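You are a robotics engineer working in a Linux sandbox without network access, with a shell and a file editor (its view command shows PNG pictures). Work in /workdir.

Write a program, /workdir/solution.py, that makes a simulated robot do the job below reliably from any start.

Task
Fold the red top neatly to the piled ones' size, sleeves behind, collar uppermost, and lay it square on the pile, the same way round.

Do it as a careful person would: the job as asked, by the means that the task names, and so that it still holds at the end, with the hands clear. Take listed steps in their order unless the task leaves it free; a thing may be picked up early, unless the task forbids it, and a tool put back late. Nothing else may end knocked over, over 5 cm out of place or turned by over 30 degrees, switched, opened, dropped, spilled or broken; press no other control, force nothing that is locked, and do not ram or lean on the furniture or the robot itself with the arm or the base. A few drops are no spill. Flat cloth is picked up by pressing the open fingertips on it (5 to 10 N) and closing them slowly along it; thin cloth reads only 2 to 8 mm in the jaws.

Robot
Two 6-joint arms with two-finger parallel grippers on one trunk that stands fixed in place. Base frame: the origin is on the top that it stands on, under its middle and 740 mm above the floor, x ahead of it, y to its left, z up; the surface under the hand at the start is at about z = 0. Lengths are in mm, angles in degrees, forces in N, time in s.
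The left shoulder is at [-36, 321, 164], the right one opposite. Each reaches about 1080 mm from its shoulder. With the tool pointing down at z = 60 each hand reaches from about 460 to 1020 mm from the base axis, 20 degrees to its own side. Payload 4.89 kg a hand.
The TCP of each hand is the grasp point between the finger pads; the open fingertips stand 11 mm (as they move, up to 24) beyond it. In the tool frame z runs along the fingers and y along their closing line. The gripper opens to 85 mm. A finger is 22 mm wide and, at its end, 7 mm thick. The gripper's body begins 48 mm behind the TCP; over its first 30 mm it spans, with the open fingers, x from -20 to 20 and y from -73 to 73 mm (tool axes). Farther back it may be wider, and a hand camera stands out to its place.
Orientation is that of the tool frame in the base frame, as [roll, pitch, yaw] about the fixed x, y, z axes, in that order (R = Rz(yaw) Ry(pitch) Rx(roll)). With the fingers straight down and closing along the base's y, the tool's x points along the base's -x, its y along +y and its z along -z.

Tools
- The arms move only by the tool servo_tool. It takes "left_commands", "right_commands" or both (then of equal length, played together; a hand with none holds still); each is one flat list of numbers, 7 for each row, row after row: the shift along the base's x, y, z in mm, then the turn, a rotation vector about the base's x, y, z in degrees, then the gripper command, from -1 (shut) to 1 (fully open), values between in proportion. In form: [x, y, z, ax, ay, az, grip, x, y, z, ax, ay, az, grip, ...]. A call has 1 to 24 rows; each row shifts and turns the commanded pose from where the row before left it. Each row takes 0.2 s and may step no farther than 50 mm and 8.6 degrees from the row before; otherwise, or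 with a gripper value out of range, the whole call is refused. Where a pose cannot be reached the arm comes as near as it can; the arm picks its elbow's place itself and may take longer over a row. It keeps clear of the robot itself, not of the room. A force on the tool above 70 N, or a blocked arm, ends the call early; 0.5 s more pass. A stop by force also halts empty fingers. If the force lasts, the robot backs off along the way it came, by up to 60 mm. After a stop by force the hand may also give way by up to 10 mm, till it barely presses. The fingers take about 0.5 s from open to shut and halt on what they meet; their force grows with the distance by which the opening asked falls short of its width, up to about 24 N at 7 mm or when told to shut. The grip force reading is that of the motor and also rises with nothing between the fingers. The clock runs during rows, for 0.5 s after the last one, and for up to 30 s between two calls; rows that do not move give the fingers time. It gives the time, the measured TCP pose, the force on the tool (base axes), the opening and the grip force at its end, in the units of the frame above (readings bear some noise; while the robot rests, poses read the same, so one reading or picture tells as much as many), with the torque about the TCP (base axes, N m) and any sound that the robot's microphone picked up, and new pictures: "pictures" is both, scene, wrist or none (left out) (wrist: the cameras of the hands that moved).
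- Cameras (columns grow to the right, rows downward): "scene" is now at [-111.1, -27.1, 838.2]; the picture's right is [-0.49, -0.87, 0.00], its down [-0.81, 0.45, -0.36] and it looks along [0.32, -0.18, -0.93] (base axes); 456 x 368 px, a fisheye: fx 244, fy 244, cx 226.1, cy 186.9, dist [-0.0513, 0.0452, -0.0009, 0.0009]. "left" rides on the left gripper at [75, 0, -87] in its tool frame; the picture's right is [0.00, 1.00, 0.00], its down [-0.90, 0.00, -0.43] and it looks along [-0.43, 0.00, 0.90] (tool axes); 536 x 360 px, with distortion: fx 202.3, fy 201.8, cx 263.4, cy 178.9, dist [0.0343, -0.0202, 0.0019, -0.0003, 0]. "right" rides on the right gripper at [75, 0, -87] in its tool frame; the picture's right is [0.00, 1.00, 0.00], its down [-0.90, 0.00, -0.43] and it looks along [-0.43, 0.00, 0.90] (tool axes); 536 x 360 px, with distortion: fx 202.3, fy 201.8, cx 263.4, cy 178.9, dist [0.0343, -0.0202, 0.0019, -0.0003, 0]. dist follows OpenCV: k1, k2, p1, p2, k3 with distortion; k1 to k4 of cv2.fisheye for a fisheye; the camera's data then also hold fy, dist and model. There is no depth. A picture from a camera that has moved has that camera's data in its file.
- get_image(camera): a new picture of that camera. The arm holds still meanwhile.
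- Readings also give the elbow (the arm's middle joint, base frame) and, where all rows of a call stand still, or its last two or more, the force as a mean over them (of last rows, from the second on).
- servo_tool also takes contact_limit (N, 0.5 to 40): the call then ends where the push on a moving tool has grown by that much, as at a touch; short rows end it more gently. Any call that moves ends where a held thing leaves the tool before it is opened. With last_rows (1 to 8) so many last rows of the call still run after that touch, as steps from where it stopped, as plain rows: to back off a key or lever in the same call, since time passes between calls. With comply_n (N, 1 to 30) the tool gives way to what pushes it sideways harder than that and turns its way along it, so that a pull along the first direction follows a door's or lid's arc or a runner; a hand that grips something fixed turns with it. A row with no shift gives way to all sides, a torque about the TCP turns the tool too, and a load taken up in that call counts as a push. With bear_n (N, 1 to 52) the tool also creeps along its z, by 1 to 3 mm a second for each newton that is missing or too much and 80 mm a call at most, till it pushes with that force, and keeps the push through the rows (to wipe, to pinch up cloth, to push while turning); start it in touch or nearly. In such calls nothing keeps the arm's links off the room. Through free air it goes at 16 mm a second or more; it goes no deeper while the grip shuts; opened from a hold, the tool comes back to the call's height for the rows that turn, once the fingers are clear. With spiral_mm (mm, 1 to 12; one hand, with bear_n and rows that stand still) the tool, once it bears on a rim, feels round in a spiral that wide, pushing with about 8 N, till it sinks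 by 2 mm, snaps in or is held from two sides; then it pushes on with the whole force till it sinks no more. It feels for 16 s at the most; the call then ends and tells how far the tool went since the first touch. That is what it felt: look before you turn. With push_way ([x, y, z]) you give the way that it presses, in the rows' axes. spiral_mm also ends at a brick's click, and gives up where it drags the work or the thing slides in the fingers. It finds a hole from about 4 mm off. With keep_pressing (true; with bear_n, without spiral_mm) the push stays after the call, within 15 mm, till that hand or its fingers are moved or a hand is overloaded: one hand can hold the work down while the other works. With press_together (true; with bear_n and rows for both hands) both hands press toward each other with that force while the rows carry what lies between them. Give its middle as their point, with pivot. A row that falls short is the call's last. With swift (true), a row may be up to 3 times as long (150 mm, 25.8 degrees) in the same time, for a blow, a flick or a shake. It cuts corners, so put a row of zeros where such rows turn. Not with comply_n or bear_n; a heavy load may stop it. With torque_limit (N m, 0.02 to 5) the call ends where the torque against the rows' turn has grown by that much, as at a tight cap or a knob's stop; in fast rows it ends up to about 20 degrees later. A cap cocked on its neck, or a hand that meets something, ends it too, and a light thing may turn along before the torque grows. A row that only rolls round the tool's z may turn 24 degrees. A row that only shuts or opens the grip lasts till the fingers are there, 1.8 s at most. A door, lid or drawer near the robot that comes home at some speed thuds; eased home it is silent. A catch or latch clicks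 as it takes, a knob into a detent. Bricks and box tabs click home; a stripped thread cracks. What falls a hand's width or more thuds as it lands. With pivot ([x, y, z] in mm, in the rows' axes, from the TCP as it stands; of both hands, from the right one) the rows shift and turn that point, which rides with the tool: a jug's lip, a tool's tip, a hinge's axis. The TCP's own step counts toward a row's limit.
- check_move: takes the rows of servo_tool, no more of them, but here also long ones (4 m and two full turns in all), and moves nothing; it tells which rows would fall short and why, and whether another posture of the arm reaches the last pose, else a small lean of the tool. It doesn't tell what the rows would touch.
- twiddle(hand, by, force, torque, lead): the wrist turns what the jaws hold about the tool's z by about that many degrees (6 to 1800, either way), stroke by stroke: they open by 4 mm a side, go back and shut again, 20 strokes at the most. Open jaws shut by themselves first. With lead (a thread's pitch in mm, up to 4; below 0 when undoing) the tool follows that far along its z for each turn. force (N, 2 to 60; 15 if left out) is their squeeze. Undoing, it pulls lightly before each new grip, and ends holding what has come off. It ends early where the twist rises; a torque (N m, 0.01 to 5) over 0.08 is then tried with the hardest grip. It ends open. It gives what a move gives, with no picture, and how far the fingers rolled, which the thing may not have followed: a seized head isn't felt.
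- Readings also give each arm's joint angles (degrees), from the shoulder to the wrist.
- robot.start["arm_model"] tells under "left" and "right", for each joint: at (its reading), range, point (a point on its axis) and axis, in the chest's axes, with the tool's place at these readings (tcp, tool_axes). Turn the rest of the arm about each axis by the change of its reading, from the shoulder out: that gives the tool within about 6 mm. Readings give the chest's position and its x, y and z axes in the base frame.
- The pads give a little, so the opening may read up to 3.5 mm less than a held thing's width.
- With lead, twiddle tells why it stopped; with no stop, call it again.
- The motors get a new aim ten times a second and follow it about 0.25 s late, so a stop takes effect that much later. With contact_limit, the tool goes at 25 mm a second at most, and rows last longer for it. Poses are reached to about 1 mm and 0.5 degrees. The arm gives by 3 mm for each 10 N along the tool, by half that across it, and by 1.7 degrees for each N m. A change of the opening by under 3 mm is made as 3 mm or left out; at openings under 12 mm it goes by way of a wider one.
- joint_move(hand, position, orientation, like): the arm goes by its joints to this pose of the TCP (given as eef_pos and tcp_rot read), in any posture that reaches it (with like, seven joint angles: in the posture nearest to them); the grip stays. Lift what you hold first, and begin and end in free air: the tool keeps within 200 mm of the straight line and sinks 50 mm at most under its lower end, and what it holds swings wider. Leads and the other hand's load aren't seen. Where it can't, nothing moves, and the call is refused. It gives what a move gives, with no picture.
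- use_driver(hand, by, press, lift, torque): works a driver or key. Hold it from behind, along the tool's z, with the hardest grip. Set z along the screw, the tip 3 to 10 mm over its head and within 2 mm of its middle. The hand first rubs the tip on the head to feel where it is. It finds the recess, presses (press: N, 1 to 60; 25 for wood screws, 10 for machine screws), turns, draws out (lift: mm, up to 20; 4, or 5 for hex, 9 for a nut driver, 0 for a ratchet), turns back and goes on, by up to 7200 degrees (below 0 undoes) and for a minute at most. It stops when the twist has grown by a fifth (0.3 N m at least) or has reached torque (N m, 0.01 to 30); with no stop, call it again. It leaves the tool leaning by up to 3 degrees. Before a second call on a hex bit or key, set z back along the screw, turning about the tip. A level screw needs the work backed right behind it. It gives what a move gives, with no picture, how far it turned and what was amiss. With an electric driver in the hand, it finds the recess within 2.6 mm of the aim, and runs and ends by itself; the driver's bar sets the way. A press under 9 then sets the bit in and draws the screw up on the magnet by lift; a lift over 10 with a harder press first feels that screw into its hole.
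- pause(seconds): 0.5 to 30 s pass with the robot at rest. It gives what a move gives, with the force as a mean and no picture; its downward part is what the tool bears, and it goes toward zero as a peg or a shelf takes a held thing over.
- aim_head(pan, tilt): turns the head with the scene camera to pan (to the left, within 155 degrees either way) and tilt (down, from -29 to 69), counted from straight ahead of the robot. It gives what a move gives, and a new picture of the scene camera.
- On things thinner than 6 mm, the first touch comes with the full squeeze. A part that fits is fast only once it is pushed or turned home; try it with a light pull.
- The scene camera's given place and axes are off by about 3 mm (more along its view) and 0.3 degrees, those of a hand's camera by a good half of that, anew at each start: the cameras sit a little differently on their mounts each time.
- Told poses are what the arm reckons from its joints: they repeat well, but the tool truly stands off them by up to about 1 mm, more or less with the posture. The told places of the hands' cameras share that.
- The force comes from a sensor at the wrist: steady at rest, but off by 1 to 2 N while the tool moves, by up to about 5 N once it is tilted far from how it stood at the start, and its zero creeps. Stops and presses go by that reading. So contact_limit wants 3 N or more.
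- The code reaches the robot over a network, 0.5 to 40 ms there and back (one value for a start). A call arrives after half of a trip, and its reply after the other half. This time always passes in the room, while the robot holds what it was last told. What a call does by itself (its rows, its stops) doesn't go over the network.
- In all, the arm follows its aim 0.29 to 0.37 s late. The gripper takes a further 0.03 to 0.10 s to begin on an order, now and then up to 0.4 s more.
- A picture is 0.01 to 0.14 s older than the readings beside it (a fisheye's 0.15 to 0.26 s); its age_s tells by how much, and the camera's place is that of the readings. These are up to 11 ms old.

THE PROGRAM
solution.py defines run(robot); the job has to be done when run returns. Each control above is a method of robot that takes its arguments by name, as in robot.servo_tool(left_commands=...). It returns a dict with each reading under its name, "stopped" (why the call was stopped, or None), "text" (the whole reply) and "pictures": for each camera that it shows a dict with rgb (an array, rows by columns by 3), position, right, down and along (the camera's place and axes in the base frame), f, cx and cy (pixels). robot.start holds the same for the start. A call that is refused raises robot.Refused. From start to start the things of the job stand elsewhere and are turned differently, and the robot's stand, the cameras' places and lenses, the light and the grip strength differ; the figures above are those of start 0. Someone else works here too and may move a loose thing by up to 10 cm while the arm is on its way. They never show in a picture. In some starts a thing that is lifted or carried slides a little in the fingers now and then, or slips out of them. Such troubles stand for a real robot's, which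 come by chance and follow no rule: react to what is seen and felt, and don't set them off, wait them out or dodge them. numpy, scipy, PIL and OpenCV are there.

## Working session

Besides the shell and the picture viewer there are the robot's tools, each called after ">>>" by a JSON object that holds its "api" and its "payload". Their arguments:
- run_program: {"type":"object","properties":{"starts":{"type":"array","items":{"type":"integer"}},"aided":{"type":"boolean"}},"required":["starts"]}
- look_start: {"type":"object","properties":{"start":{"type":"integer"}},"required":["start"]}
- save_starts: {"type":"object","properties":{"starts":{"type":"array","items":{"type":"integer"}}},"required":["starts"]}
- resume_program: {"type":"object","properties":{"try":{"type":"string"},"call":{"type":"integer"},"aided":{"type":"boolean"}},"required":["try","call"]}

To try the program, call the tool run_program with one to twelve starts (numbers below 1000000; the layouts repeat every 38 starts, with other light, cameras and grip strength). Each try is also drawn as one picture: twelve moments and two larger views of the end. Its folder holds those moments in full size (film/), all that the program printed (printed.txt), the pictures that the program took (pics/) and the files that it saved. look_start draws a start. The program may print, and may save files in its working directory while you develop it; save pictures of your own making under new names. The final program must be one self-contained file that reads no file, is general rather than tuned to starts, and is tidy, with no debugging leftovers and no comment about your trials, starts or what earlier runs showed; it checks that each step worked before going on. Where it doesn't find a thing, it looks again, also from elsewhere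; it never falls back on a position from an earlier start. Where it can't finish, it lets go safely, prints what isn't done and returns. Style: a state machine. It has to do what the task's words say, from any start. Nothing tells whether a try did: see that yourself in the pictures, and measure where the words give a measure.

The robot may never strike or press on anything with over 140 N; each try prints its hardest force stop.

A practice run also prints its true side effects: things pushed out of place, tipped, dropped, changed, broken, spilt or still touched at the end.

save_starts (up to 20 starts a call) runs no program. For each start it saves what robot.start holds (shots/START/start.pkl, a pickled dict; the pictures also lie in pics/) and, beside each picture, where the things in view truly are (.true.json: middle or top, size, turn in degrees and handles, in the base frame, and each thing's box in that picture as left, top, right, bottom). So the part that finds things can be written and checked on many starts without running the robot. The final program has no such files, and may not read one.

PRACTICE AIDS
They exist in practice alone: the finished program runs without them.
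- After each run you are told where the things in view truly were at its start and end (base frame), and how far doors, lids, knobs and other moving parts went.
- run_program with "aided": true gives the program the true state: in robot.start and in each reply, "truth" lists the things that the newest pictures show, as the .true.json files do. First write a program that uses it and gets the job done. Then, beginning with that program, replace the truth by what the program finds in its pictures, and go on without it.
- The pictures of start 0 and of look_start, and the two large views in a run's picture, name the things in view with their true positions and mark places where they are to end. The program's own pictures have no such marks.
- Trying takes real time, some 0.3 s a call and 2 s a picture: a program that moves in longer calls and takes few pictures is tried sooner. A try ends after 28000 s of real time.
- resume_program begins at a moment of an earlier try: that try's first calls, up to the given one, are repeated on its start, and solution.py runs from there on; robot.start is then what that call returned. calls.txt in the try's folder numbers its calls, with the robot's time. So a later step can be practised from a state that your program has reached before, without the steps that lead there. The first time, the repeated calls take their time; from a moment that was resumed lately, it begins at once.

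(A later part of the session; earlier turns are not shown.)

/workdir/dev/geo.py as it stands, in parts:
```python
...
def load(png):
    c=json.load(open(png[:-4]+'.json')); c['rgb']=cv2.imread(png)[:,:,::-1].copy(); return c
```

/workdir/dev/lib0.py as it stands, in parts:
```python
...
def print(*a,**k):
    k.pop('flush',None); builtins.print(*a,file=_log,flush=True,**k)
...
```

```bash
cd /workdir; ls; ls dev runs src; cat dev/lib0.py; cat dev/kin.py
```

```text
dev
pics
runs
shots
solution.py
src
start0
dev:
col.py
e1.py
e2.py
e3.py
e4.py
e5.py
e6.py
e7.py
fit.py
fit2.py
fit3.py
geo.py
kin.py
lib0.py
m0.png
m12.png
m24.png
m36.png
mo.py
mont.py
st.py
stand.py
tops.png
tops.py
tv.py
v.png
v2.png
var

runs:
002_start1
004_start1
005_start19
005_start24
005_start5
005_start8
006_start0
006_start1
006_start11
006_start16
006_start18
006_start2
006_start21
006_start32
006_start5
006_start8
007_start21
008_start0
009_start21
010_start21
011_start21
012_start12
012_start13
012_start14
012_start16
012_start18
012_start3
012_start7
012_start9

src:
import numpy as np, time, os, json, re
from scipy.spatial.transform import Rotation as Rot
L, R_ = 'left', 'right'
import builtins
_log=open('log.txt','a')
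def print(*a,**k):
    k.pop('flush',None); builtins.print(*a,file=_log,flush=True,**k)
def unit(v):
    v=np.asarray(v,float); return v/np.linalg.norm(v)
def down(yaw, lean=0.0, toward=0.0):
    """yaw 0: closing along y, camera on the -x side. lean: wrist leans toward that heading."""
    t=np.radians(toward)
    return Rot.from_rotvec(np.radians(lean)*np.array([-np.sin(t),np.cos(t),0]))*Rot.from_euler('z', yaw, degrees=True) * Rot.from_euler('y', 180, degrees=True)
def frame(z,x):
    z=unit(z); x=unit(np.asarray(x,float)-z*np.dot(x,z)); return Rot.from_matrix(np.stack([x,np.cross(z,x),z],1))
def side(hd,pitch):
    h,p=np.radians([hd,pitch]); return frame((np.cos(h)*np.cos(p),np.sin(h)*np.cos(p),-np.sin(p)),(np.cos(h)*np.sin(p),np.sin(h)*np.sin(p),np.cos(p)))
def tip(w): return 24.3-57.5+np.sqrt(57.5**2-(w/2-5)**2)
def G(w): return w/42.5-1
class Bot:
    def __init__(s, robot):
        s.r = robot; s.last = robot.start; s.w = {L: 85., R_: 85.}; s.t0=time.time(); s.p={}; s.R={}; s.n=0
        for h in (L,R_):
            s.sync(h)
            if s.last[h+'_width']<80: s.w[h]=0 if s.last[h+'_grip_force']>10 else s.last[h+'_width']
        s.truth=robot.start.get('truth')
    def sync(s,h):
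        s.p[h]=np.array(s.last[h + '_eef_pos'], float); s.R[h]=Rot.from_euler('xyz', s.last[h + '_tcp_rot'], degrees=True)
    def red(s):
        for t in s.truth:
            if 'own_corners' in t: return t
    def note(s,r,tag=''):
        s.n+=1
        if 'time_s' in r and 'left_eef_pos' in r: s.last=r
        r0=s.last
        ex=[l for l in r['text'].split('\n') if not re.match(r'(time_s|left_|right_|chest|head|(left|right) joints)',l)]
        print('#%d %s real %.0f t=%.1f'%(s.n,tag,time.time()-s.t0,r0['time_s']),*[(r0[h+'_eef_pos'],r0[h+'_wrist_force'],r0[h+'_width'],'j1',r0[h+'_joint angles'][0]) for h in (L,R_)],ex,flush=True)
        if r.get('truth'):
            s.truth=r['truth']; t=s.red()
            if t: print('     T',t['own_corners'],'neck',t['neck'],'c',t['centre'],t['lies_open'],t['top_z'],flush=True)
        return r
    def rows(s, steps, step=48):
        """steps: list of dict(left=(p,R,w), right=..., n=min rows)"""
        out={L:[],R_:[]}; used=set()
        for st in steps:
            n=st.get('n',1); d={}
            for h in (L,R_):
                p,R,w=st.get(h,(None,None,None))
                if h in st: used.add(h)
                dp=np.zeros(3) if p is None else np.array(p,float)-s.p[h]
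                dr=np.zeros(3) if R is None else (R*s.R[h].inv()).as_rotvec(degrees=True)
                d[h]=(dp,dr,s.w[h],s.w[h] if w is None else w)
                sp=st.get('step',step)
                n=max(n,int(np.ceil(np.linalg.norm(dp)/sp)),int(np.ceil(np.linalg.norm(dr)/(8.4*max(1,sp/48)))))
            for h,(dp,dr,w0,w1) in d.items():
                for i in range(n): out[h].append([*(dp/n),*(dr/n),G(w0+(w1-w0)*(i+1)/n)])
                s.p[h]=s.p[h]+dp; s.R[h]=Rot.from_rotvec(dr,degrees=True)*s.R[h]; s.w[h]=w1
        return {h:out[h] for h in used}
    def go(s,*steps,step=48,pictures='both',tag='',**kw):
        rows=s.rows(steps,step); n=len(next(iter(rows.values())))
        if max(st.get('step',step) for st in steps)>50: kw['swift']=True
        for i in range(0,n,24):
            a={h+'_commands':[float(v) for r in rows[h][i:i+24] for v in r] for h in rows}
            if pictures: a['pictures']=pictures
            r=s.note(s.r.servo_tool(**a,**kw),tag)
            if r['stopped']:
                for h in rows: s.sync(h)
                return r
        for h in rows:
            e=np.linalg.norm(s.p[h]-r[h+'_eef_pos'])
            if e>12: print('   SHORT',h,s.p[h],r[h+'_eef_pos']); s.sync(h)
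        return r
    def check(s,*steps):
        keep=(dict(s.p),dict(s.R),dict(s.w))
        a={}
        for st in steps:
            for h in (L,R_):
                if not any(h in q for q in steps): continue
                p,R,w=st.get(h,(None,None,None))
                dp=np.zeros(3) if p is None else np.array(p,float)-s.p[h]
                dr=np.zeros(3) if R is None else (R*s.R[h].inv()).as_rotvec(degrees=True)
                if w is not None: s.w[h]=w
                s.p[h]=s.p[h]+dp; s.R[h]=Rot.from_rotvec(dr,degrees=True)*s.R[h]
                a.setdefault(h+'_commands',[]).extend([*map(float,dp),*map(float,dr),G(s.w[h])])
        s.p,s.R,s.w=keep
        s.n+=1
        return s.r.check_move(**a)
    def pic(s,c): return s.note(s.r.get_image(camera=c),'pic '+c)
    def head(s,pan,tilt): return s.note(s.r.aim_head(pan=pan,tilt=tilt),'head')
def start_no(): return int(re.search(r'start(\d+)',os.getcwd()).group(1))
def ax(h): return np.array([np.cos(np.radians(h)),np.sin(np.radians(h)),0.])
Z=np.array([0,0,1.])
def pinch(b,g,w=45,press=1.5,above=70,n=4):
    """g: hand -> (xy, R). fingertip centre goes to xy on the table"""
    def tcp(h,w,dz):
        xy,R=g[h]; z=R.apply([0,0,1]); x=R.apply([1,0,0])
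        return np.array([xy[0],xy[1],dz+11*abs(x[2])])-z*tip(w)
    b.go({h:(tcp(h,w,above),g[h][1],w) for h in g},tag='above')
    b.go({**{h:(tcp(h,w,12),None,w) for h in g}},{**{h:(tcp(h,w,-press+2),None,w) for h in g},'n':2},
         {**{h:(tcp(h,0,-press+2)+[0,0,-.3],None,0) for h in g},'n':n},{**{h:(tcp(h,0,3),None,0) for h in g},'n':2},tag='pinch')
def variant():
    for i in range(99):
        try: os.mkdir('/workdir/dev/var/%d'%i); return i
        except FileExistsError: pass
def tcp(xy,R,w,dz):
    z=R.apply([0,0,1]); x=R.apply([1,0,0]); y=R.apply([0,1,0])
    return np.array([xy[0],xy[1],dz+11*abs(x[2])+(w/2+3)*abs(y[2])])-z*tip(w)
def qpinch(b,g,w=45,dz=0.5,above=60,pictures=None):
    b.go({h:(tcp(*g[h],w,above),g[h][1],w) for h in g},{h:(tcp(*g[h],w,10),None,w) for h in g},{h:(tcp(*g[h],w,dz),None,w) for h in g},dict(n=1),
         {h:(tcp(*g[h],0,dz),None,0) for h in g},tag='pinch',pictures=pictures)
import numpy as np
Z=np.array([0,0,1.])
def dot(a,b): return (a*b).sum(-1,keepdims=True)
def ik(s,p,M):
    F=np.array([1.,s,1]); p=p*F; z=M[...,2]*F; x=M[...,0]*F
    B=np.array([60,420,163.8]); W=p-242*z; d=W-B
    r=np.hypot(d[...,:1],d[...,1:2])
    j1=-np.arctan2(d[...,1:2],d[...,:1])-np.arcsin(np.clip(134/r,-1,1))
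    h=np.concatenate([np.cos(j1),-np.sin(j1),0*j1],-1); m=np.concatenate([np.sin(j1),np.cos(j1),0*j1],-1)
    a=np.cross(z,m); sn=np.linalg.norm(a,axis=-1,keepdims=True); a=a/(sn+1e-9)
    Q=W-100*a-B; qh,qz=dot(Q,h),Q[...,2:]; D=np.hypot(qh,qz)
    j3=np.arccos(np.clip((D**2-425**2-392**2)/(2*425*392),-1,1))
    j2=np.arctan2(qh,qz)-np.arctan2(392*np.sin(j3),425+392*np.cos(j3))
    E=B+425*(np.sin(j2)*h+np.cos(j2)*Z)
    j4=np.arctan2(a[...,2:],dot(a,h))+j2+j3
    j5=np.arctan2(sn,dot(z,m))
    j6=np.arctan2(-dot(np.cross(-a,x),z),dot(-a,x))
    P=dict(B=B+0*p,S=B-138*m,E1=E-138*m,E2=E-7*m,Q=W-100*a+127*m,V=W-100*a,W=W,p=p,z=z,x=x,m=m,a=a)
    return np.degrees(np.concatenate([j1,j2,j3,j4,j5,j6],-1)),P,r[...,0],D[...,0]
def seg(a,b,c,d):
    u,v,w=b-a,d-c,a-c
    A,Bq,C,Dq,E=dot(u,u),dot(u,v),dot(v,v),dot(u,w),dot(v,w)
    s=np.clip((Bq*E-C*Dq)/(A*C-Bq*Bq+1e-6),0,1); t=np.clip((Bq*s+E)/(C+1e-9),0,1); s=np.clip((Bq*t-Dq)/(A+1e-9),0,1)
    return np.linalg.norm(w+s*u-t*v,axis=-1)
```

```bash
cd /workdir; cat dev/geo.py dev/tv.py dev/mo.py; cat dev/stand.py dev/col.py; cat shots/0/pics/*scene*.true.json | head -c 2500
```

```text
import numpy as np, cv2, json, pickle
def project(cam, P):
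    P=np.asarray(P,float); d=P-np.asarray(cam['position'],float)
    x=d@np.asarray(cam['right']); y=d@np.asarray(cam['down']); z=d@np.asarray(cam['along'])
    k=np.asarray(cam['dist'],float)
    if cam['model']=='fisheye':
        r=np.hypot(x,y)+1e-9; th=np.arctan2(r,z); t2=th*th
        td=th*(1+t2*(k[0]+t2*(k[1]+t2*(k[2]+t2*k[3]))))
        u=td*x/r; v=td*y/r; ok=th<1.3
    else:
        zz=np.maximum(z,1e-3); a=x/zz; b=y/zz; r2=np.minimum(a*a+b*b,9)
        s=1+r2*(k[0]+r2*(k[1]+r2*k[4]))
        u=a*s+2*k[2]*a*b+k[3]*(r2+2*a*a); v=b*s+k[2]*(r2+2*b*b)+2*k[3]*a*b
        ok=(z>1)&(r2<3.3)
    U=cam['cx']+cam['f']*u; V=cam['cy']+cam['fy']*v
    return np.stack([np.where(ok,U,-1e3),np.where(ok,V,-1e3)],-1)
def top(cam,x0,x1,y0,y1,res,z=0,interp=cv2.INTER_CUBIC):
    xs=np.arange(x1,x0,-res); ys=np.arange(y1,y0,-res)
    X,Y=np.meshgrid(xs,ys,indexing='ij')
    uv=project(cam,np.stack([X,Y,np.full_like(X,z)],-1)).astype(np.float32)
    return cv2.remap(cam['rgb'],uv[...,0],uv[...,1],interp)
def load(png):
    c=json.load(open(png[:-4]+'.json')); c['rgb']=cv2.imread(png)[:,:,::-1].copy(); return c
import sys; sys.path.insert(0,'dev')
from geo import *
def tv(f,x0,x1,y0,y1,res,z=3,grid=50):
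    c=load(f); im=top(c,x0,x1,y0,y1,res,z=z)[:,:,::-1].copy(); o=im.copy()
    for v in range(int(np.ceil(x0/grid))*grid,int(x1),grid): cv2.line(o,(0,int((x1-v)/res)),(9999,int((x1-v)/res)),(0,255,255))
    for v in range(int(np.ceil(y0/grid))*grid,int(y1),grid): cv2.line(o,(int((y1-v)/res),0),(int((y1-v)/res),9999),(0,255,255))
    im=cv2.addWeighted(im,.8,o,.2,0)
    for v in range(int(np.ceil(x0/100))*100,int(x1),100): cv2.putText(im,str(v),(0,int((x1-v)/res)),0,.4,(0,255,255))
    for v in range(int(np.ceil(y0/100))*100,int(y1),100): cv2.putText(im,str(v),(int((y1-v)/res),12),0,.4,(0,255,255))
    p=f.split('/'); cv2.putText(im,p[1]+' '+p[-1][:-4],(30,im.shape[0]-6),0,.5,(255,255,255),1,cv2.LINE_AA)
    return im
def grid(ims,cols,out='dev/v.png'):
    while len(ims)%cols: ims.append(np.zeros_like(ims[0]))
    cv2.imwrite(out,np.vstack([np.hstack(ims[i:i+cols]) for i in range(0,len(ims),cols)]))
if __name__=='__main__':
    grid([tv(f,450.,850.,-420.,460.,1.0) for f in ['runs/006_start0/pics/017_right.png','runs/006_start0/pics/018_right.png','runs/006_start21/pics/023_right.png','runs/006_start21/pics/024_right.png']],2)
import sys,cv2,numpy as np,glob
def mont(files,cols,out='dev/v.png',w=620):
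    ims=[]
    for f in files:
        im=cv2.imread(f); 
        if im is None: continue
        h=int(w*0.75); s=min(w/im.shape[1],h/im.shape[0]); im=cv2.resize(im,None,fx=s,fy=s,interpolation=cv2.INTER_CUBIC if s>1 else cv2.INTER_AREA)
        c=np.zeros((h,w,3),np.uint8); c[:im.shape[0],:im.shape[1]]=im[:h,:w]
        p=f.split('/'); cv2.putText(c,(p[1] if len(p)>2 else '')+' '+p[-1][:-4],(4,16),0,0.5,(0,255,255),1,cv2.LINE_AA); ims.append(c)
    while len(ims)%cols: ims.append(np.zeros_like(ims[0]))
    cv2.imwrite(out,np.vstack([np.hstack(ims[i:i+cols]) for i in range(0,len(ims),cols)]))
if __name__=='__main__':
    mont([g for f in sys.argv[3:] for g in sorted(glob.glob(f))],int(sys.argv[1]),w=int(sys.argv[2]))
import sys; sys.path.insert(0,'dev')
from geo import *
import glob
ims=[]
for s in [1,8,10,15,24,25,29,33,36,37,2,3,5,6,11,14,17,31,32,35]:
    c=load(f'shots/{s}/pics/000_scene.png')
    im=top(c,-300.,200.,50.,550.,1.4,z=15)[:,:,::-1].copy()
    for v in range(-300,200,100): cv2.line(im,(0,int((200-v)/1.4)),(999,int((200-v)/1.4)),(0,255,255))
    for v in range(100,550,100): cv2.line(im,(int((550-v)/1.4),0),(int((550-v)/1.4),999),(0,255,255))
    cv2.putText(im,str(s),(3,18),0,.7,(0,255,255),2); ims.append(im)
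cv2.imwrite('dev/v.png',np.vstack([np.hstack(ims[i:i+5]) for i in range(0,20,5)]))
import sys; sys.path.insert(0,'dev')
from geo import *
import pickle
np.set_printoptions(precision=2,suppress=True,linewidth=200)
def ch(v): v=v.astype(float)+4; return np.array([np.log(v[0]/v[1]),np.log(v[2]/v[1]),v[1]])
for s in list(range(0,38,3))+[4,21]:
    d=pickle.load(open(f'shots/{s}/start.pkl','rb')); c=d['pictures']['scene']
    th={t['name']:t for t in json.load(open(f'shots/{s}/pics/000_scene.true.json'))['things']}
    def at(P,r=2):
        u,v=project(c,P).round().astype(int); 
        if u<r or v<r or v>=c['rgb'].shape[0]: return np.zeros(3)
        return ch(np.median(c['rgb'][v-r:v+r+1,u-r:u+r+1].reshape(-1,3),0))
    tb=at([60,-150,0] if s not in(0,21) else [500,0,0],4); o=[tb]
    for P in (th['red thermal top']['centre'],th['folded blue thermal top']['centre'],[500,400,0],[-400,-600,0]): o.append(at(P)-[tb[0],tb[1],0])
    ts=np.linspace(480,680,100); v=[at([t/2+60,t/2-60,0],0) for t in ts]; i=np.argmin([q[1] for q in v])
    print(s,*o,round(ts[i]),v[i]-[tb[0],tb[1],0])
{"time_s": 0.0, "things": [{"name": "red thermal top", "centre": [183.0, -75.0, 27.0], "corners": [[268.0, -180.0, 3.0], [271.0, -51.0, 1.0], [126.0, 9.0, 9.0], [130.0, -159.0, 13.0]], "top_z": 76.0, "own_corners": [[136.0, 9.0, 2.0], [264.0, -181.0, 4.0], [191.0, -127.0, 1.0], [167.0, -67.0, 1.0]], "lies_open": 0.16, "neck": [272.0, -85.0, 2.0], "box": [171, 165, 225, 223]}, {"name": "dust guard", "centre": [412.0, -560.0, 46.0], "size": [78.0, 54.0, 92.0], "yaw": -90.0, "tilt": 0, "foot_top_z": [0.0, 92.0]}, {"name": "clamp disc", "centre": [400.0, -660.0, 6.0], "size": [44.0, 44.0, 12.0], "yaw": -90.0, "tilt": 0, "foot_top_z": [0.0, 12.0]}, {"name": "leaflet", "centre": [688.0, -750.0, 133.0], "size":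 [420.0, 193.0, 265.0], "yaw": -90.0, "tilt": 0, "foot_top_z": [0.0, 265.0], "box": [228, 4, 316, 85]}, {"name": "star knob", "centre": [400.0, -460.0, 12.0], "size": [42.0, 36.0, 23.0], "yaw": -90.0, "tilt": 0, "foot_top_z": [0.0, 23.0], "box": [252, 108, 260, 117]}, {"name": "brush stand", "centre": [260.0, -590.0, 66.0], "size": [140.0, 110.0, 132.0], "yaw": -90.0, "tilt": 0, "foot_top_z": [0.0, 132.0], "box": [287, 106, 319, 143]}, {"name": "folded blue thermal top", "centre": [266.0, 172.0, 39.0], "size": [203.0, 204.0, 26.0], "yaw": -80.0, "tilt": 0, "foot_top_z": [26.0, 52.0], "box": [98, 176, 157, 244]}, {"name": "folded green thermal top", "centre": [248.0, 186.0, 13.0], "size": [203.0, 204.0, 26.0], "yaw": -83.0, "tilt": 0, "foot_top_z": [-2.0, 28.0], "box": [112, 182, 158, 248]}, {"name": "new brush drum", "centre": [370.0, -950.0, 35.0], "size": [54.0, 53.0, 70.0], "yaw": -90.0, "tilt": 0, "foot_top_z": [0.0, 70.0]}]}
```

```bash
cd /workdir; cat dev/e2.py | head -150; echo ------; cat dev/e4.py
```

```text
def heapxy(t,q):
    a0,b0=np.array([400,-45.]),np.array([171,-29.]); a,b=[np.array(c[:2]) for c in t['own_corners'][:2]]
    z=complex(*(b-a))/complex(*(b0-a0)); z/=abs(z); v=complex(*(np.array(q)-a0))*z
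    return a+[v.real,v.imag], np.degrees(np.angle(z))
def wrap(a,c=0,per=180): return (a-c+per/2)%per-per/2+c
HD={L:-60,R_:60}
def catch(b,h,P):
    o={L:R_,R_:L}[h]
    b.pic('scene'); b.pic(h)
    c=min(b.red()['own_corners'][:2],key=lambda c:c[2]); c=np.array(c,float)
    hold=b.p[o]
    c[:2]=0.5*(c[:2]+hold[:2]) if 0 else c[:2]
    Rr=side(HD[h],20); z=Rr.apply([0,0,1])
    g=c+[0,0,22]
    b.go({h:(g-z*90,Rr,85)},dict(n=3),tag='pre')
    c=np.array(min(b.red()['own_corners'][:2],key=lambda c:c[2]),float); g=c+[0,0,22]
    b.go({h:(g+z*5,Rr,85),'n':3},tag='in')
    b.go({h:(g+z*3,Rr,0),'n':1},{h:(g,None,0),'n':2},tag='shut')
def run(robot):
    b=Bot(robot); s=start_no(); t=b.red(); print(t)
    if s in (1,2):
        b.go(dict(right=((450,-600,340),None,None)),pictures=None)
        for j in range(22,62,2):
            a=np.radians(j); p=np.array([60,420])+134*np.array([-np.sin(a),-np.cos(a)])+520*np.array([np.cos(a),-np.sin(a)])
            r=b.go(dict(left=((*p,300),None,None),step=30),pictures=None)
            if 'leant' in r['text']: break
        b.go(dict(left=((550,200,300),None,None)))
        return
    lay0=s in (0,21)
    P=np.array((520,0,0.)) if lay0 else np.array((400,40,0.))
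    b.head(0,50)
    park=((P[0]-20,330,330),side(-60,20),85)
    if s in (0,8,16,5):
        p2,a=heapxy(t,(184,-27)); a=wrap(a)
        b.go(dict(right=((*p2,130),down(a),55),left=park))
        b.go(dict(right=((*p2,22),None,None),step=30),dict(right=((*p2,23),None,0),n=3),dict(n=1))
        b.go(dict(right=((*p2,200),None,None)),dict(right=(P+[0,0,890],side(60,30),None)))
        catch(b,L,P)
    else:
        p2,a=heapxy(t,(290,5)); a=wrap(a+90,-45)
        b.go(dict(right=((*p2,130),down(a),45),left=park))
        b.go(dict(right=((*p2,55),None,None),step=30),dict(right=((*p2,54),None,0),n=3),dict(n=1))
        b.go(dict(right=((*p2,200),None,None)),dict(right=(P+[0,0,720],side(60,40),None)))
        catch(b,L,P)
        b.go(dict(right=(P+[0,-150,600],None,None),left=(P+[0,60,560],side(-60,30),None)),dict(right=(P+[0,-200,600],None,85),n=3),dict(right=(P+[-20,-330,400],side(60,20),85),left=(P+[0,0,890],None,None)),tag='swap')
        catch(b,R_,P)
    hd=0 if lay0 else -15
    e=np.array([np.cos(np.radians(hd)),np.sin(np.radians(hd)),0]); n=np.array([-e[1],e[0],0])
    C=np.array([430,20,0.]) if lay0 else np.array([380,0,0.])
    def T(c,z,half,pitch=50): return dict(left=(c+n*half+[0,0,z],side(hd-90,pitch),None),right=(c-n*half+[0,0,z],side(hd+90,pitch),None))
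    b.go(T(C+e*30,520,290),dict(n=2),tag='T')
    for half in (320,340,355,370):
        r=b.go(T(C+e*30,520,half),tag='T%d'%half)
        f=(np.array(r['right_wrist_force'])-r['left_wrist_force'])@n/2
        b.half=half
        if s==5 and half==320: break
        if half==320: f0=f
        elif f-f0>2.5: break
    if lay0:
        b.go(T(C-e*10,400,half),{**T(C+e*330,45,half),'step':30},tag='lay')
    else:
        b.go(T(C-e*200,400,half),{**T(C+e*90,90,half),'step':30},tag='lay')
    b.go(dict(left=(b.p[L]+[0,0,1],None,60),right=(b.p[R_]+[0,0,1],None,60),n=3),dict(left=(b.p[L]+n*50+[0,0,80],None,85),right=(b.p[R_]-n*50+[0,0,80],None,85)),tag='let go')
    c=np.array(b.red()['centre'],float)
    b.go(dict(right=((c[0]+10,c[1]-20,330),down(0),85),left=((500,450,350),None,None)),tag='look')
    k=np.array(b.red()['neck'],float)
    b.go(dict(right=((k[0]-20,k[1],150),down(0),85)),tag='look')
------
def run(robot):
    b=Bot(robot); n=ax(90); c=np.array([0,-40,0.])
    def H(x,z,half,tw,pit=0):
        P=Rot.from_rotvec(np.radians(pit)*ax(90))
        return dict(left=(c+[x,0,0]+n*half+Z*z,P*down(-90+tw,25,90),None),right=(c+[x,0,0]-n*half+Z*z,P*down(90-tw,25,-90),None))
    b.go(H(450,500,97,175),{**H(260,470,97,175),'step':30},dict(n=3),tag='back',pictures='scene')
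    b.go({**H(275,425,97,175),'step':25},{**H(400,375,97,175),'step':35},{**H(735,36,97,175,10),'step':40},tag='land',pictures='scene')
    b.go(dict(left=(b.p[L]+Z*.5,None,22),right=(b.p[R_]+Z*.5,None,22),n=1),{h:(b.p[h]+[0,0,90],None,22) for h in (L,R_)},tag='let go',pictures=None)
    b.go(dict(left=((500,400,350),down(0),85),right=((560,-40,340),down(0),85)),tag='look')
```

View /workdir/dev/tops.png

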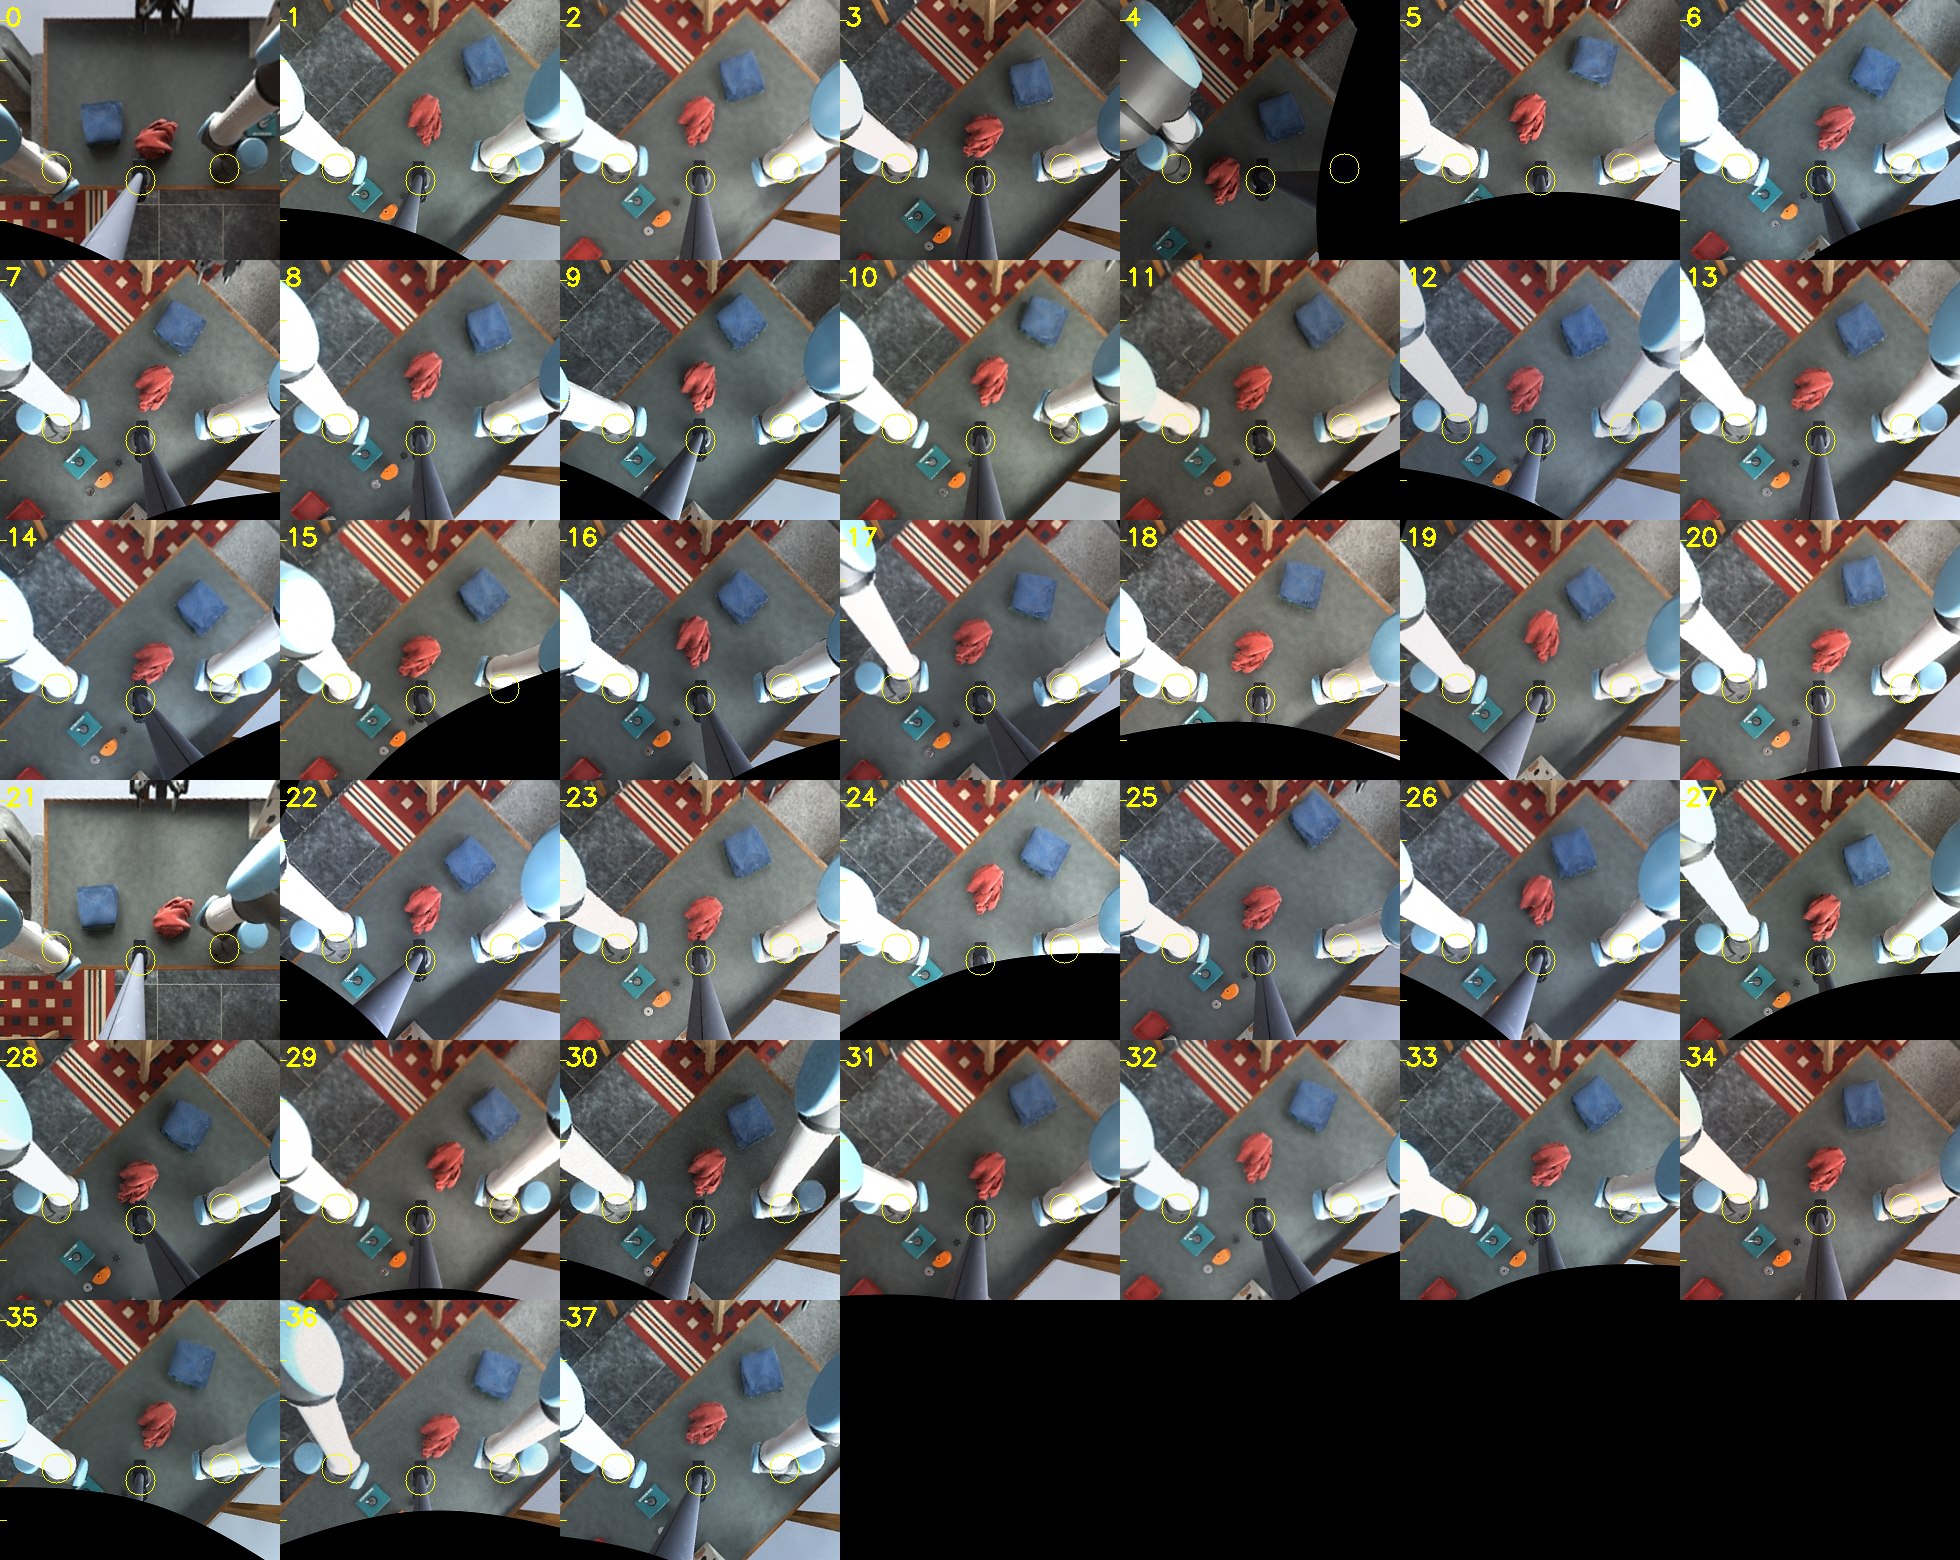

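```bash
cd /workdir; cat > dev/l.py <<'E'
import pickle,json,numpy as np
np.set_printoptions(precision=1,suppress=True,linewidth=200)
for s in range(38):
    d=pickle.load(open(f'shots/{s}/start.pkl','rb'))
    th={t['name']:t for t in json.load(open(f'shots/{s}/pics/000_scene.true.json'))['things']}
    b=th['folded blue thermal top'];g=th.get('folded green thermal top',b); r=th['red thermal top']
    m=d['arm_model']['left']
    print(s,np.array(d['chest position']),'pile',b['centre'][:2],b['yaw'],'g',np.array(g['centre'][:2])-b['centre'][:2],g['yaw']-b['yaw'],'heap',r['centre'][:2],'L',np.round(d['left_eef_pos']).astype(int),'R',np.round(d['right_eef_pos']).astype(int))
print(d.keys()); print(m)
E
python3 dev/l.py; cat dev/fit3.py | head -60
```

```text
0 [  0.   -0.  163.8] pile [266.0, 172.0] -80.0 g [-18.  14.] -3.0 heap [183.0, -75.0] L [382 -76 356] R [ 489 -618  313]
1 [ -0.1  -0.3 163.8] pile [568.0, -310.0] 118.0 g [ 6. -9.] -3.0 heap [305.0, -30.0] L [570 178 274] R [ 563 -341  340]
2 [  0.1  -0.2 164.1] pile [490.0, -193.0] 113.0 g [  5. -10.] -3.0 heap [295.0, 11.0] L [539 274 303] R [ 542 -146  320]
3 [  0.1  -0.1 164.1] pile [461.0, -234.0] 108.0 g [  3. -11.] -2.0 heap [220.0, -11.0] L [556 258 295] R [ 517 -218  340]
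4 [  0.2  -0.  164.1] pile [287.0, -84.0] 114.0 g [  6. -10.] -2.0 heap [2.0, 181.0] L [390 589 293] R [474   7 290]
5 [ -0.1  -0.1 163.8] pile [564.0, -253.0] 168.0 g [19.  2.] -2.0 heap [305.0, 56.0] L [538 262 327] R [ 527 -191  317]
6 [ -0.1   0.1 164.2] pile [511.0, -262.0] 156.0 g [25.  4.] -3.0 heap [261.0, -74.0] L [538 158 351] R [ 564 -308  306]
7 [  0.2   0.  164. ] pile [531.0, -181.0] 151.0 g [25.  3.] -3.0 heap [258.0, -61.0] L [574 354 273] R [ 510 -235  272]
8 [ -0.   -0.1 164.1] pile [535.0, -323.0] 116.0 g [ 6. -9.] -3.0 heap [323.0, -18.0] L [594 160 332] R [ 538 -269  329]
9 [ -0.1  -0.2 164.1] pile [547.0, -185.0] 133.0 g [13. -5.] -3.0 heap [256.0, 2.0] L [502 250 347] R [ 539 -156  313]
10 [  0.1  -0.1 163.9] pile [569.0, -301.0] 160.0 g [24.  4.] -2.0 heap [299.0, -50.0] L [545 134 290] R [ 518 -449  310]
11 [  0.   -0.1 164. ] pile [565.0, -275.0] 132.0 g [12. -6.] -2.0 heap [258.0, 39.0] L [500 253 312] R [ 526 -199  307]
12 [  0.   -0.1 163.9] pile [509.0, -202.0] 121.0 g [ 7. -9.] -2.0 heap [243.0, 74.0] L [674 286 279] R [ 630 -237  284]
13 [ -0.1   0.2 164. ] pile [527.0, -185.0] 125.0 g [ 9. -8.] -2.0 heap [254.0, 35.0] L [642 286 290] R [ 604 -207  287]
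14 [ -0.    0.  164.2] pile [433.0, -285.0] 138.0 g [19.  0.] -3.0 heap [182.0, -59.0] L [532 178 363] R [ 592 -336  356]
15 [ -0.2   0.1 164.2] pile [493.0, -295.0] 136.0 g [16. -3.] -3.0 heap [214.0, 6.0] L [551 106 312] R [ 498 -370  338]
16 [ -0.1  -0.1 164. ] pile [482.0, -193.0] 141.0 g [22.  2.] -3.0 heap [289.0, 29.0] L [520 210 366] R [ 524 -200  307]
17 [  0.2   0.2 164.1] pile [497.0, -258.0] 172.0 g [17.  1.] -3.0 heap [295.0, 36.0] L [692 344 269] R [ 540 -155  351]
18 [ -0.  -0. 164.] pile [549.0, -204.0] 168.0 g [20.  1.] -2.0 heap [246.0, 35.0] L [571 238 318] R [ 523 -203  349]
19 [ -0.    0.1 164.1] pile [505.0, -232.0] 132.0 g [12. -5.] -2.0 heap [319.0, -14.0] L [607 158 301] R [ 510 -234  347]
20 [ -0.1   0.  163.8] pile [563.0, -207.0] 109.0 g [  4. -10.] -3.0 heap [243.0, -54.0] L [628 369 284] R [ 623 -286  334]
21 [  0.1   0.  164.1] pile [251.0, 195.0] -82.0 g [0. 0.] 0.0 heap [193.0, -160.0] L [385 -54 367] R [ 438 -539  301]
22 [  0.2  -0.  164.1] pile [446.0, -233.0] 135.0 g [16. -3.] -2.0 heap [247.0, -18.0] L [594 362 262] R [ 533 -176  285]
23 [ -0.2  -0.  164.1] pile [515.0, -223.0] 119.0 g [ 6. -9.] -3.0 heap [207.0, -18.0] L [554 308 275] R [ 526 -193  276]
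24 [  0.    0.4 164. ] pile [513.0, -307.0] 154.0 g [25.  4.] -2.0 heap [360.0, -30.0] L [527 194 329] R [ 513 -227  299]
25 [ -0.1   0.  163.9] pile [671.0, -253.0] 136.0 g [17. -3.] -3.0 heap [262.0, -1.0] L [524 200 355] R [ 500 -255  320]
26 [  0.1  -0.  164.1] pile [509.0, -155.0] 113.0 g [  5. -10.] -2.0 heap [297.0, 8.0] L [579 300 350] R [ 543 -139  320]
27 [  0.1  -0.  164.1] pile [476.0, -212.0] 118.0 g [ 6. -9.] -2.0 heap [217.0, -15.0] L [695 344 262] R [ 598 -197  260]
28 [  0.   -0.2 164. ] pile [443.0, -219.0] 153.0 g [25.  4.] -2.0 heap [193.0, 11.0] L [572 345 315] R [ 533 -175  329]
29 [  0.1   0.1 164. ] pile [488.0, -341.0] 135.0 g [15. -4.] -3.0 heap [265.0, -121.0] L [541 148 264] R [ 622 -404  284]
30 [ -0.1   0.1 163.9] pile [460.0, -234.0] 120.0 g [ 8. -9.] -2.0 heap [238.0, -39.0] L [603 336 318] R [ 656 -223  275]
31 [ -0.1   0.1 164. ] pile [572.0, -242.0] 123.0 g [ 8. -9.] -3.0 heap [222.0, -40.0] L [504 320 292] R [ 539 -154  360]
32 [  0.1  -0.  164.2] pile [530.0, -248.0] 161.0 g [23.  4.] -3.0 heap [299.0, 19.0] L [545 238 278] R [ 519 -212  337]
33 [ -0.1  -0.1 164. ] pile [540.0, -259.0] 131.0 g [11. -7.] -3.0 heap [269.0, -44.0] L [468  79 363] R [ 498 -358  361]
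34 [  0.2  -0.  164.1] pile [539.0, -199.0] 105.0 g [  2. -11.] -3.0 heap [249.0, -27.0] L [600 347 362] R [ 518 -216  336]
35 [ -0.    0.2 164. ] pile [538.0, -246.0] 166.0 g [21.  2.] -3.0 heap [269.0, -84.0] L [541 149 367] R [ 512 -229  361]
36 [ -0.2   0.  164. ] pile [491.0, -358.0] 162.0 g [23.  2.] -2.0 heap [218.0, -89.0] L [642  76 270] R [ 597 -381  345]
37 [  0.1   0.1 164.1] pile [513.0, -289.0] 107.0 g [  3. -10.] -2.0 heap [283.0, -32.0] L [548 120 341] R [ 546 -310  286]
dict_keys(['stopped', 'text', 'time_s', 'left_eef_pos', 'left_tcp_rot', 'left_wrist_force', 'left_ft_torque', 'left_width', 'left_grip_force', 'left_joint angles', 'left_elbow', 'right_eef_pos', 'right_tcp_rot', 'right_wrist_force', 'right_ft_torque', 'right_width', 'right_grip_force', 'right_joint angles', 'right_elbow', 'chest position', 'chest axes', 'head pan, tilt', 'pictures', 'arm_model'])
{'at': [18.07, 8.84, 0.0, 81.32, 90.14, 89.99, 18.1], 'range': [[-170.0, 170.0], [-95.0, 112.0], [0.0, 0.0], [2.0, 164.0], [-66.0, 273.0], [-170.0, 170.0], [-175.0, 175.0]], 'point': [[60.0, 420.0, 0.0], [17.2, 288.8, 0.0], [17.2, 288.8, 0.0], [119.9, 393.1, 420.0], [492.6, 271.5, 418.9], [453.2, 150.8, 418.9], [548.2, 119.7, 318.9]], 'axis': [[0.0, 0.0, -1.0], [0.3102, 0.9507, 0.0], [0.0, 0.0, 0.0], [0.3102, 0.9507, 0.0], [-0.3102, -0.9507, 0.0], [0.9507, -0.3102, -0.0003], [0.0004, 0.0, 1.0]], 'slides': [False, False, False, False, False, False, False], 'tcp': [548.2, 119.7, 176.8], 'tool_axes': [[-1.0, -0.0005, 0.0004], [-0.0005, 1.0, 0.0], [-0.0004, 0.0, -1.0]]}
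import sys; sys.path.insert(0,'dev')
from fit import *
def caps(P):
    p,z,x=P['p'],P['z'],P['x']
    return dict(fing=(p+15*z,p-50*z),grip=(p-60*z,p-130*z),w3=(p-170*z,P['W']),cam=(p-87*z+75*x,p-95*z+75*x),w2=(P['W'],P['V']),w1=(P['V'],P['Q']),
 fore=(P['Q'],P['E2']),elb=(P['E1'],P['E2']),up=(P['S'],P['E1']),sh=(P['B'],P['S']),base=(P['B'],P['B']*[1,1,0]))
C=caps(P); O=0*P['p']
Rd=np.diag([-1.,1,-1])
oth={s:ik(-s,np.array([600,-600. if s==1 else -650,350]) if s==1 else np.array([600,650.,350]),Rd)[1] for s in (1,-1)}
PO={k:np.array([oth[s][k]*[1,-1,1] for s in S]) for k in P}; CO=caps(PO)
ok=K=='ok'; bad=(K=='other')
def greedy(DD,left,n=10):
    T={k:np.percentile(d[ok],0.06) for k,d in DD.items()}; print(left.sum())
    for it in range(n):
        k=max(DD,key=lambda k:(left&(DD[k]<T[k])).sum()); m=(left&(DD[k]<T[k]))
        if not m.any(): break
        print(k,round(T[k]),np.sort(DD[k][ok])[:8].round(),m.sum()); left=left&~m
    print('left',left.sum()); return left
greedy({(i,j):seg(*C[i],*CO[j]) for i in C for j in CO},bad)
DD={(i,j):seg(*C[i],*C[j]) for i in ('fing','grip','w3','cam','w2','w1') for j in ('up','sh','base')}
DD.update({(i,'fore'):seg(*C[i],*C['fore']) for i in ('fing','grip','cam')})
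left=greedy(DD,(K=='body')&(RR>140)&(J[:,2]>1))
print(np.c_[J[left].round(),P['W'][left].round(),P['p'][left].round(),SH[left]][:45].astype(int))
for zz in (0,100,200,300,500,700,800,900):
    print(zz,[int(min(seg(*C[i],O+[x0,0,zz],O+[x0,0,zz+1])[ok].min() for i in('grip','w3','w2','w1','fore'))) for x0 in range(-200,101,25)])
```

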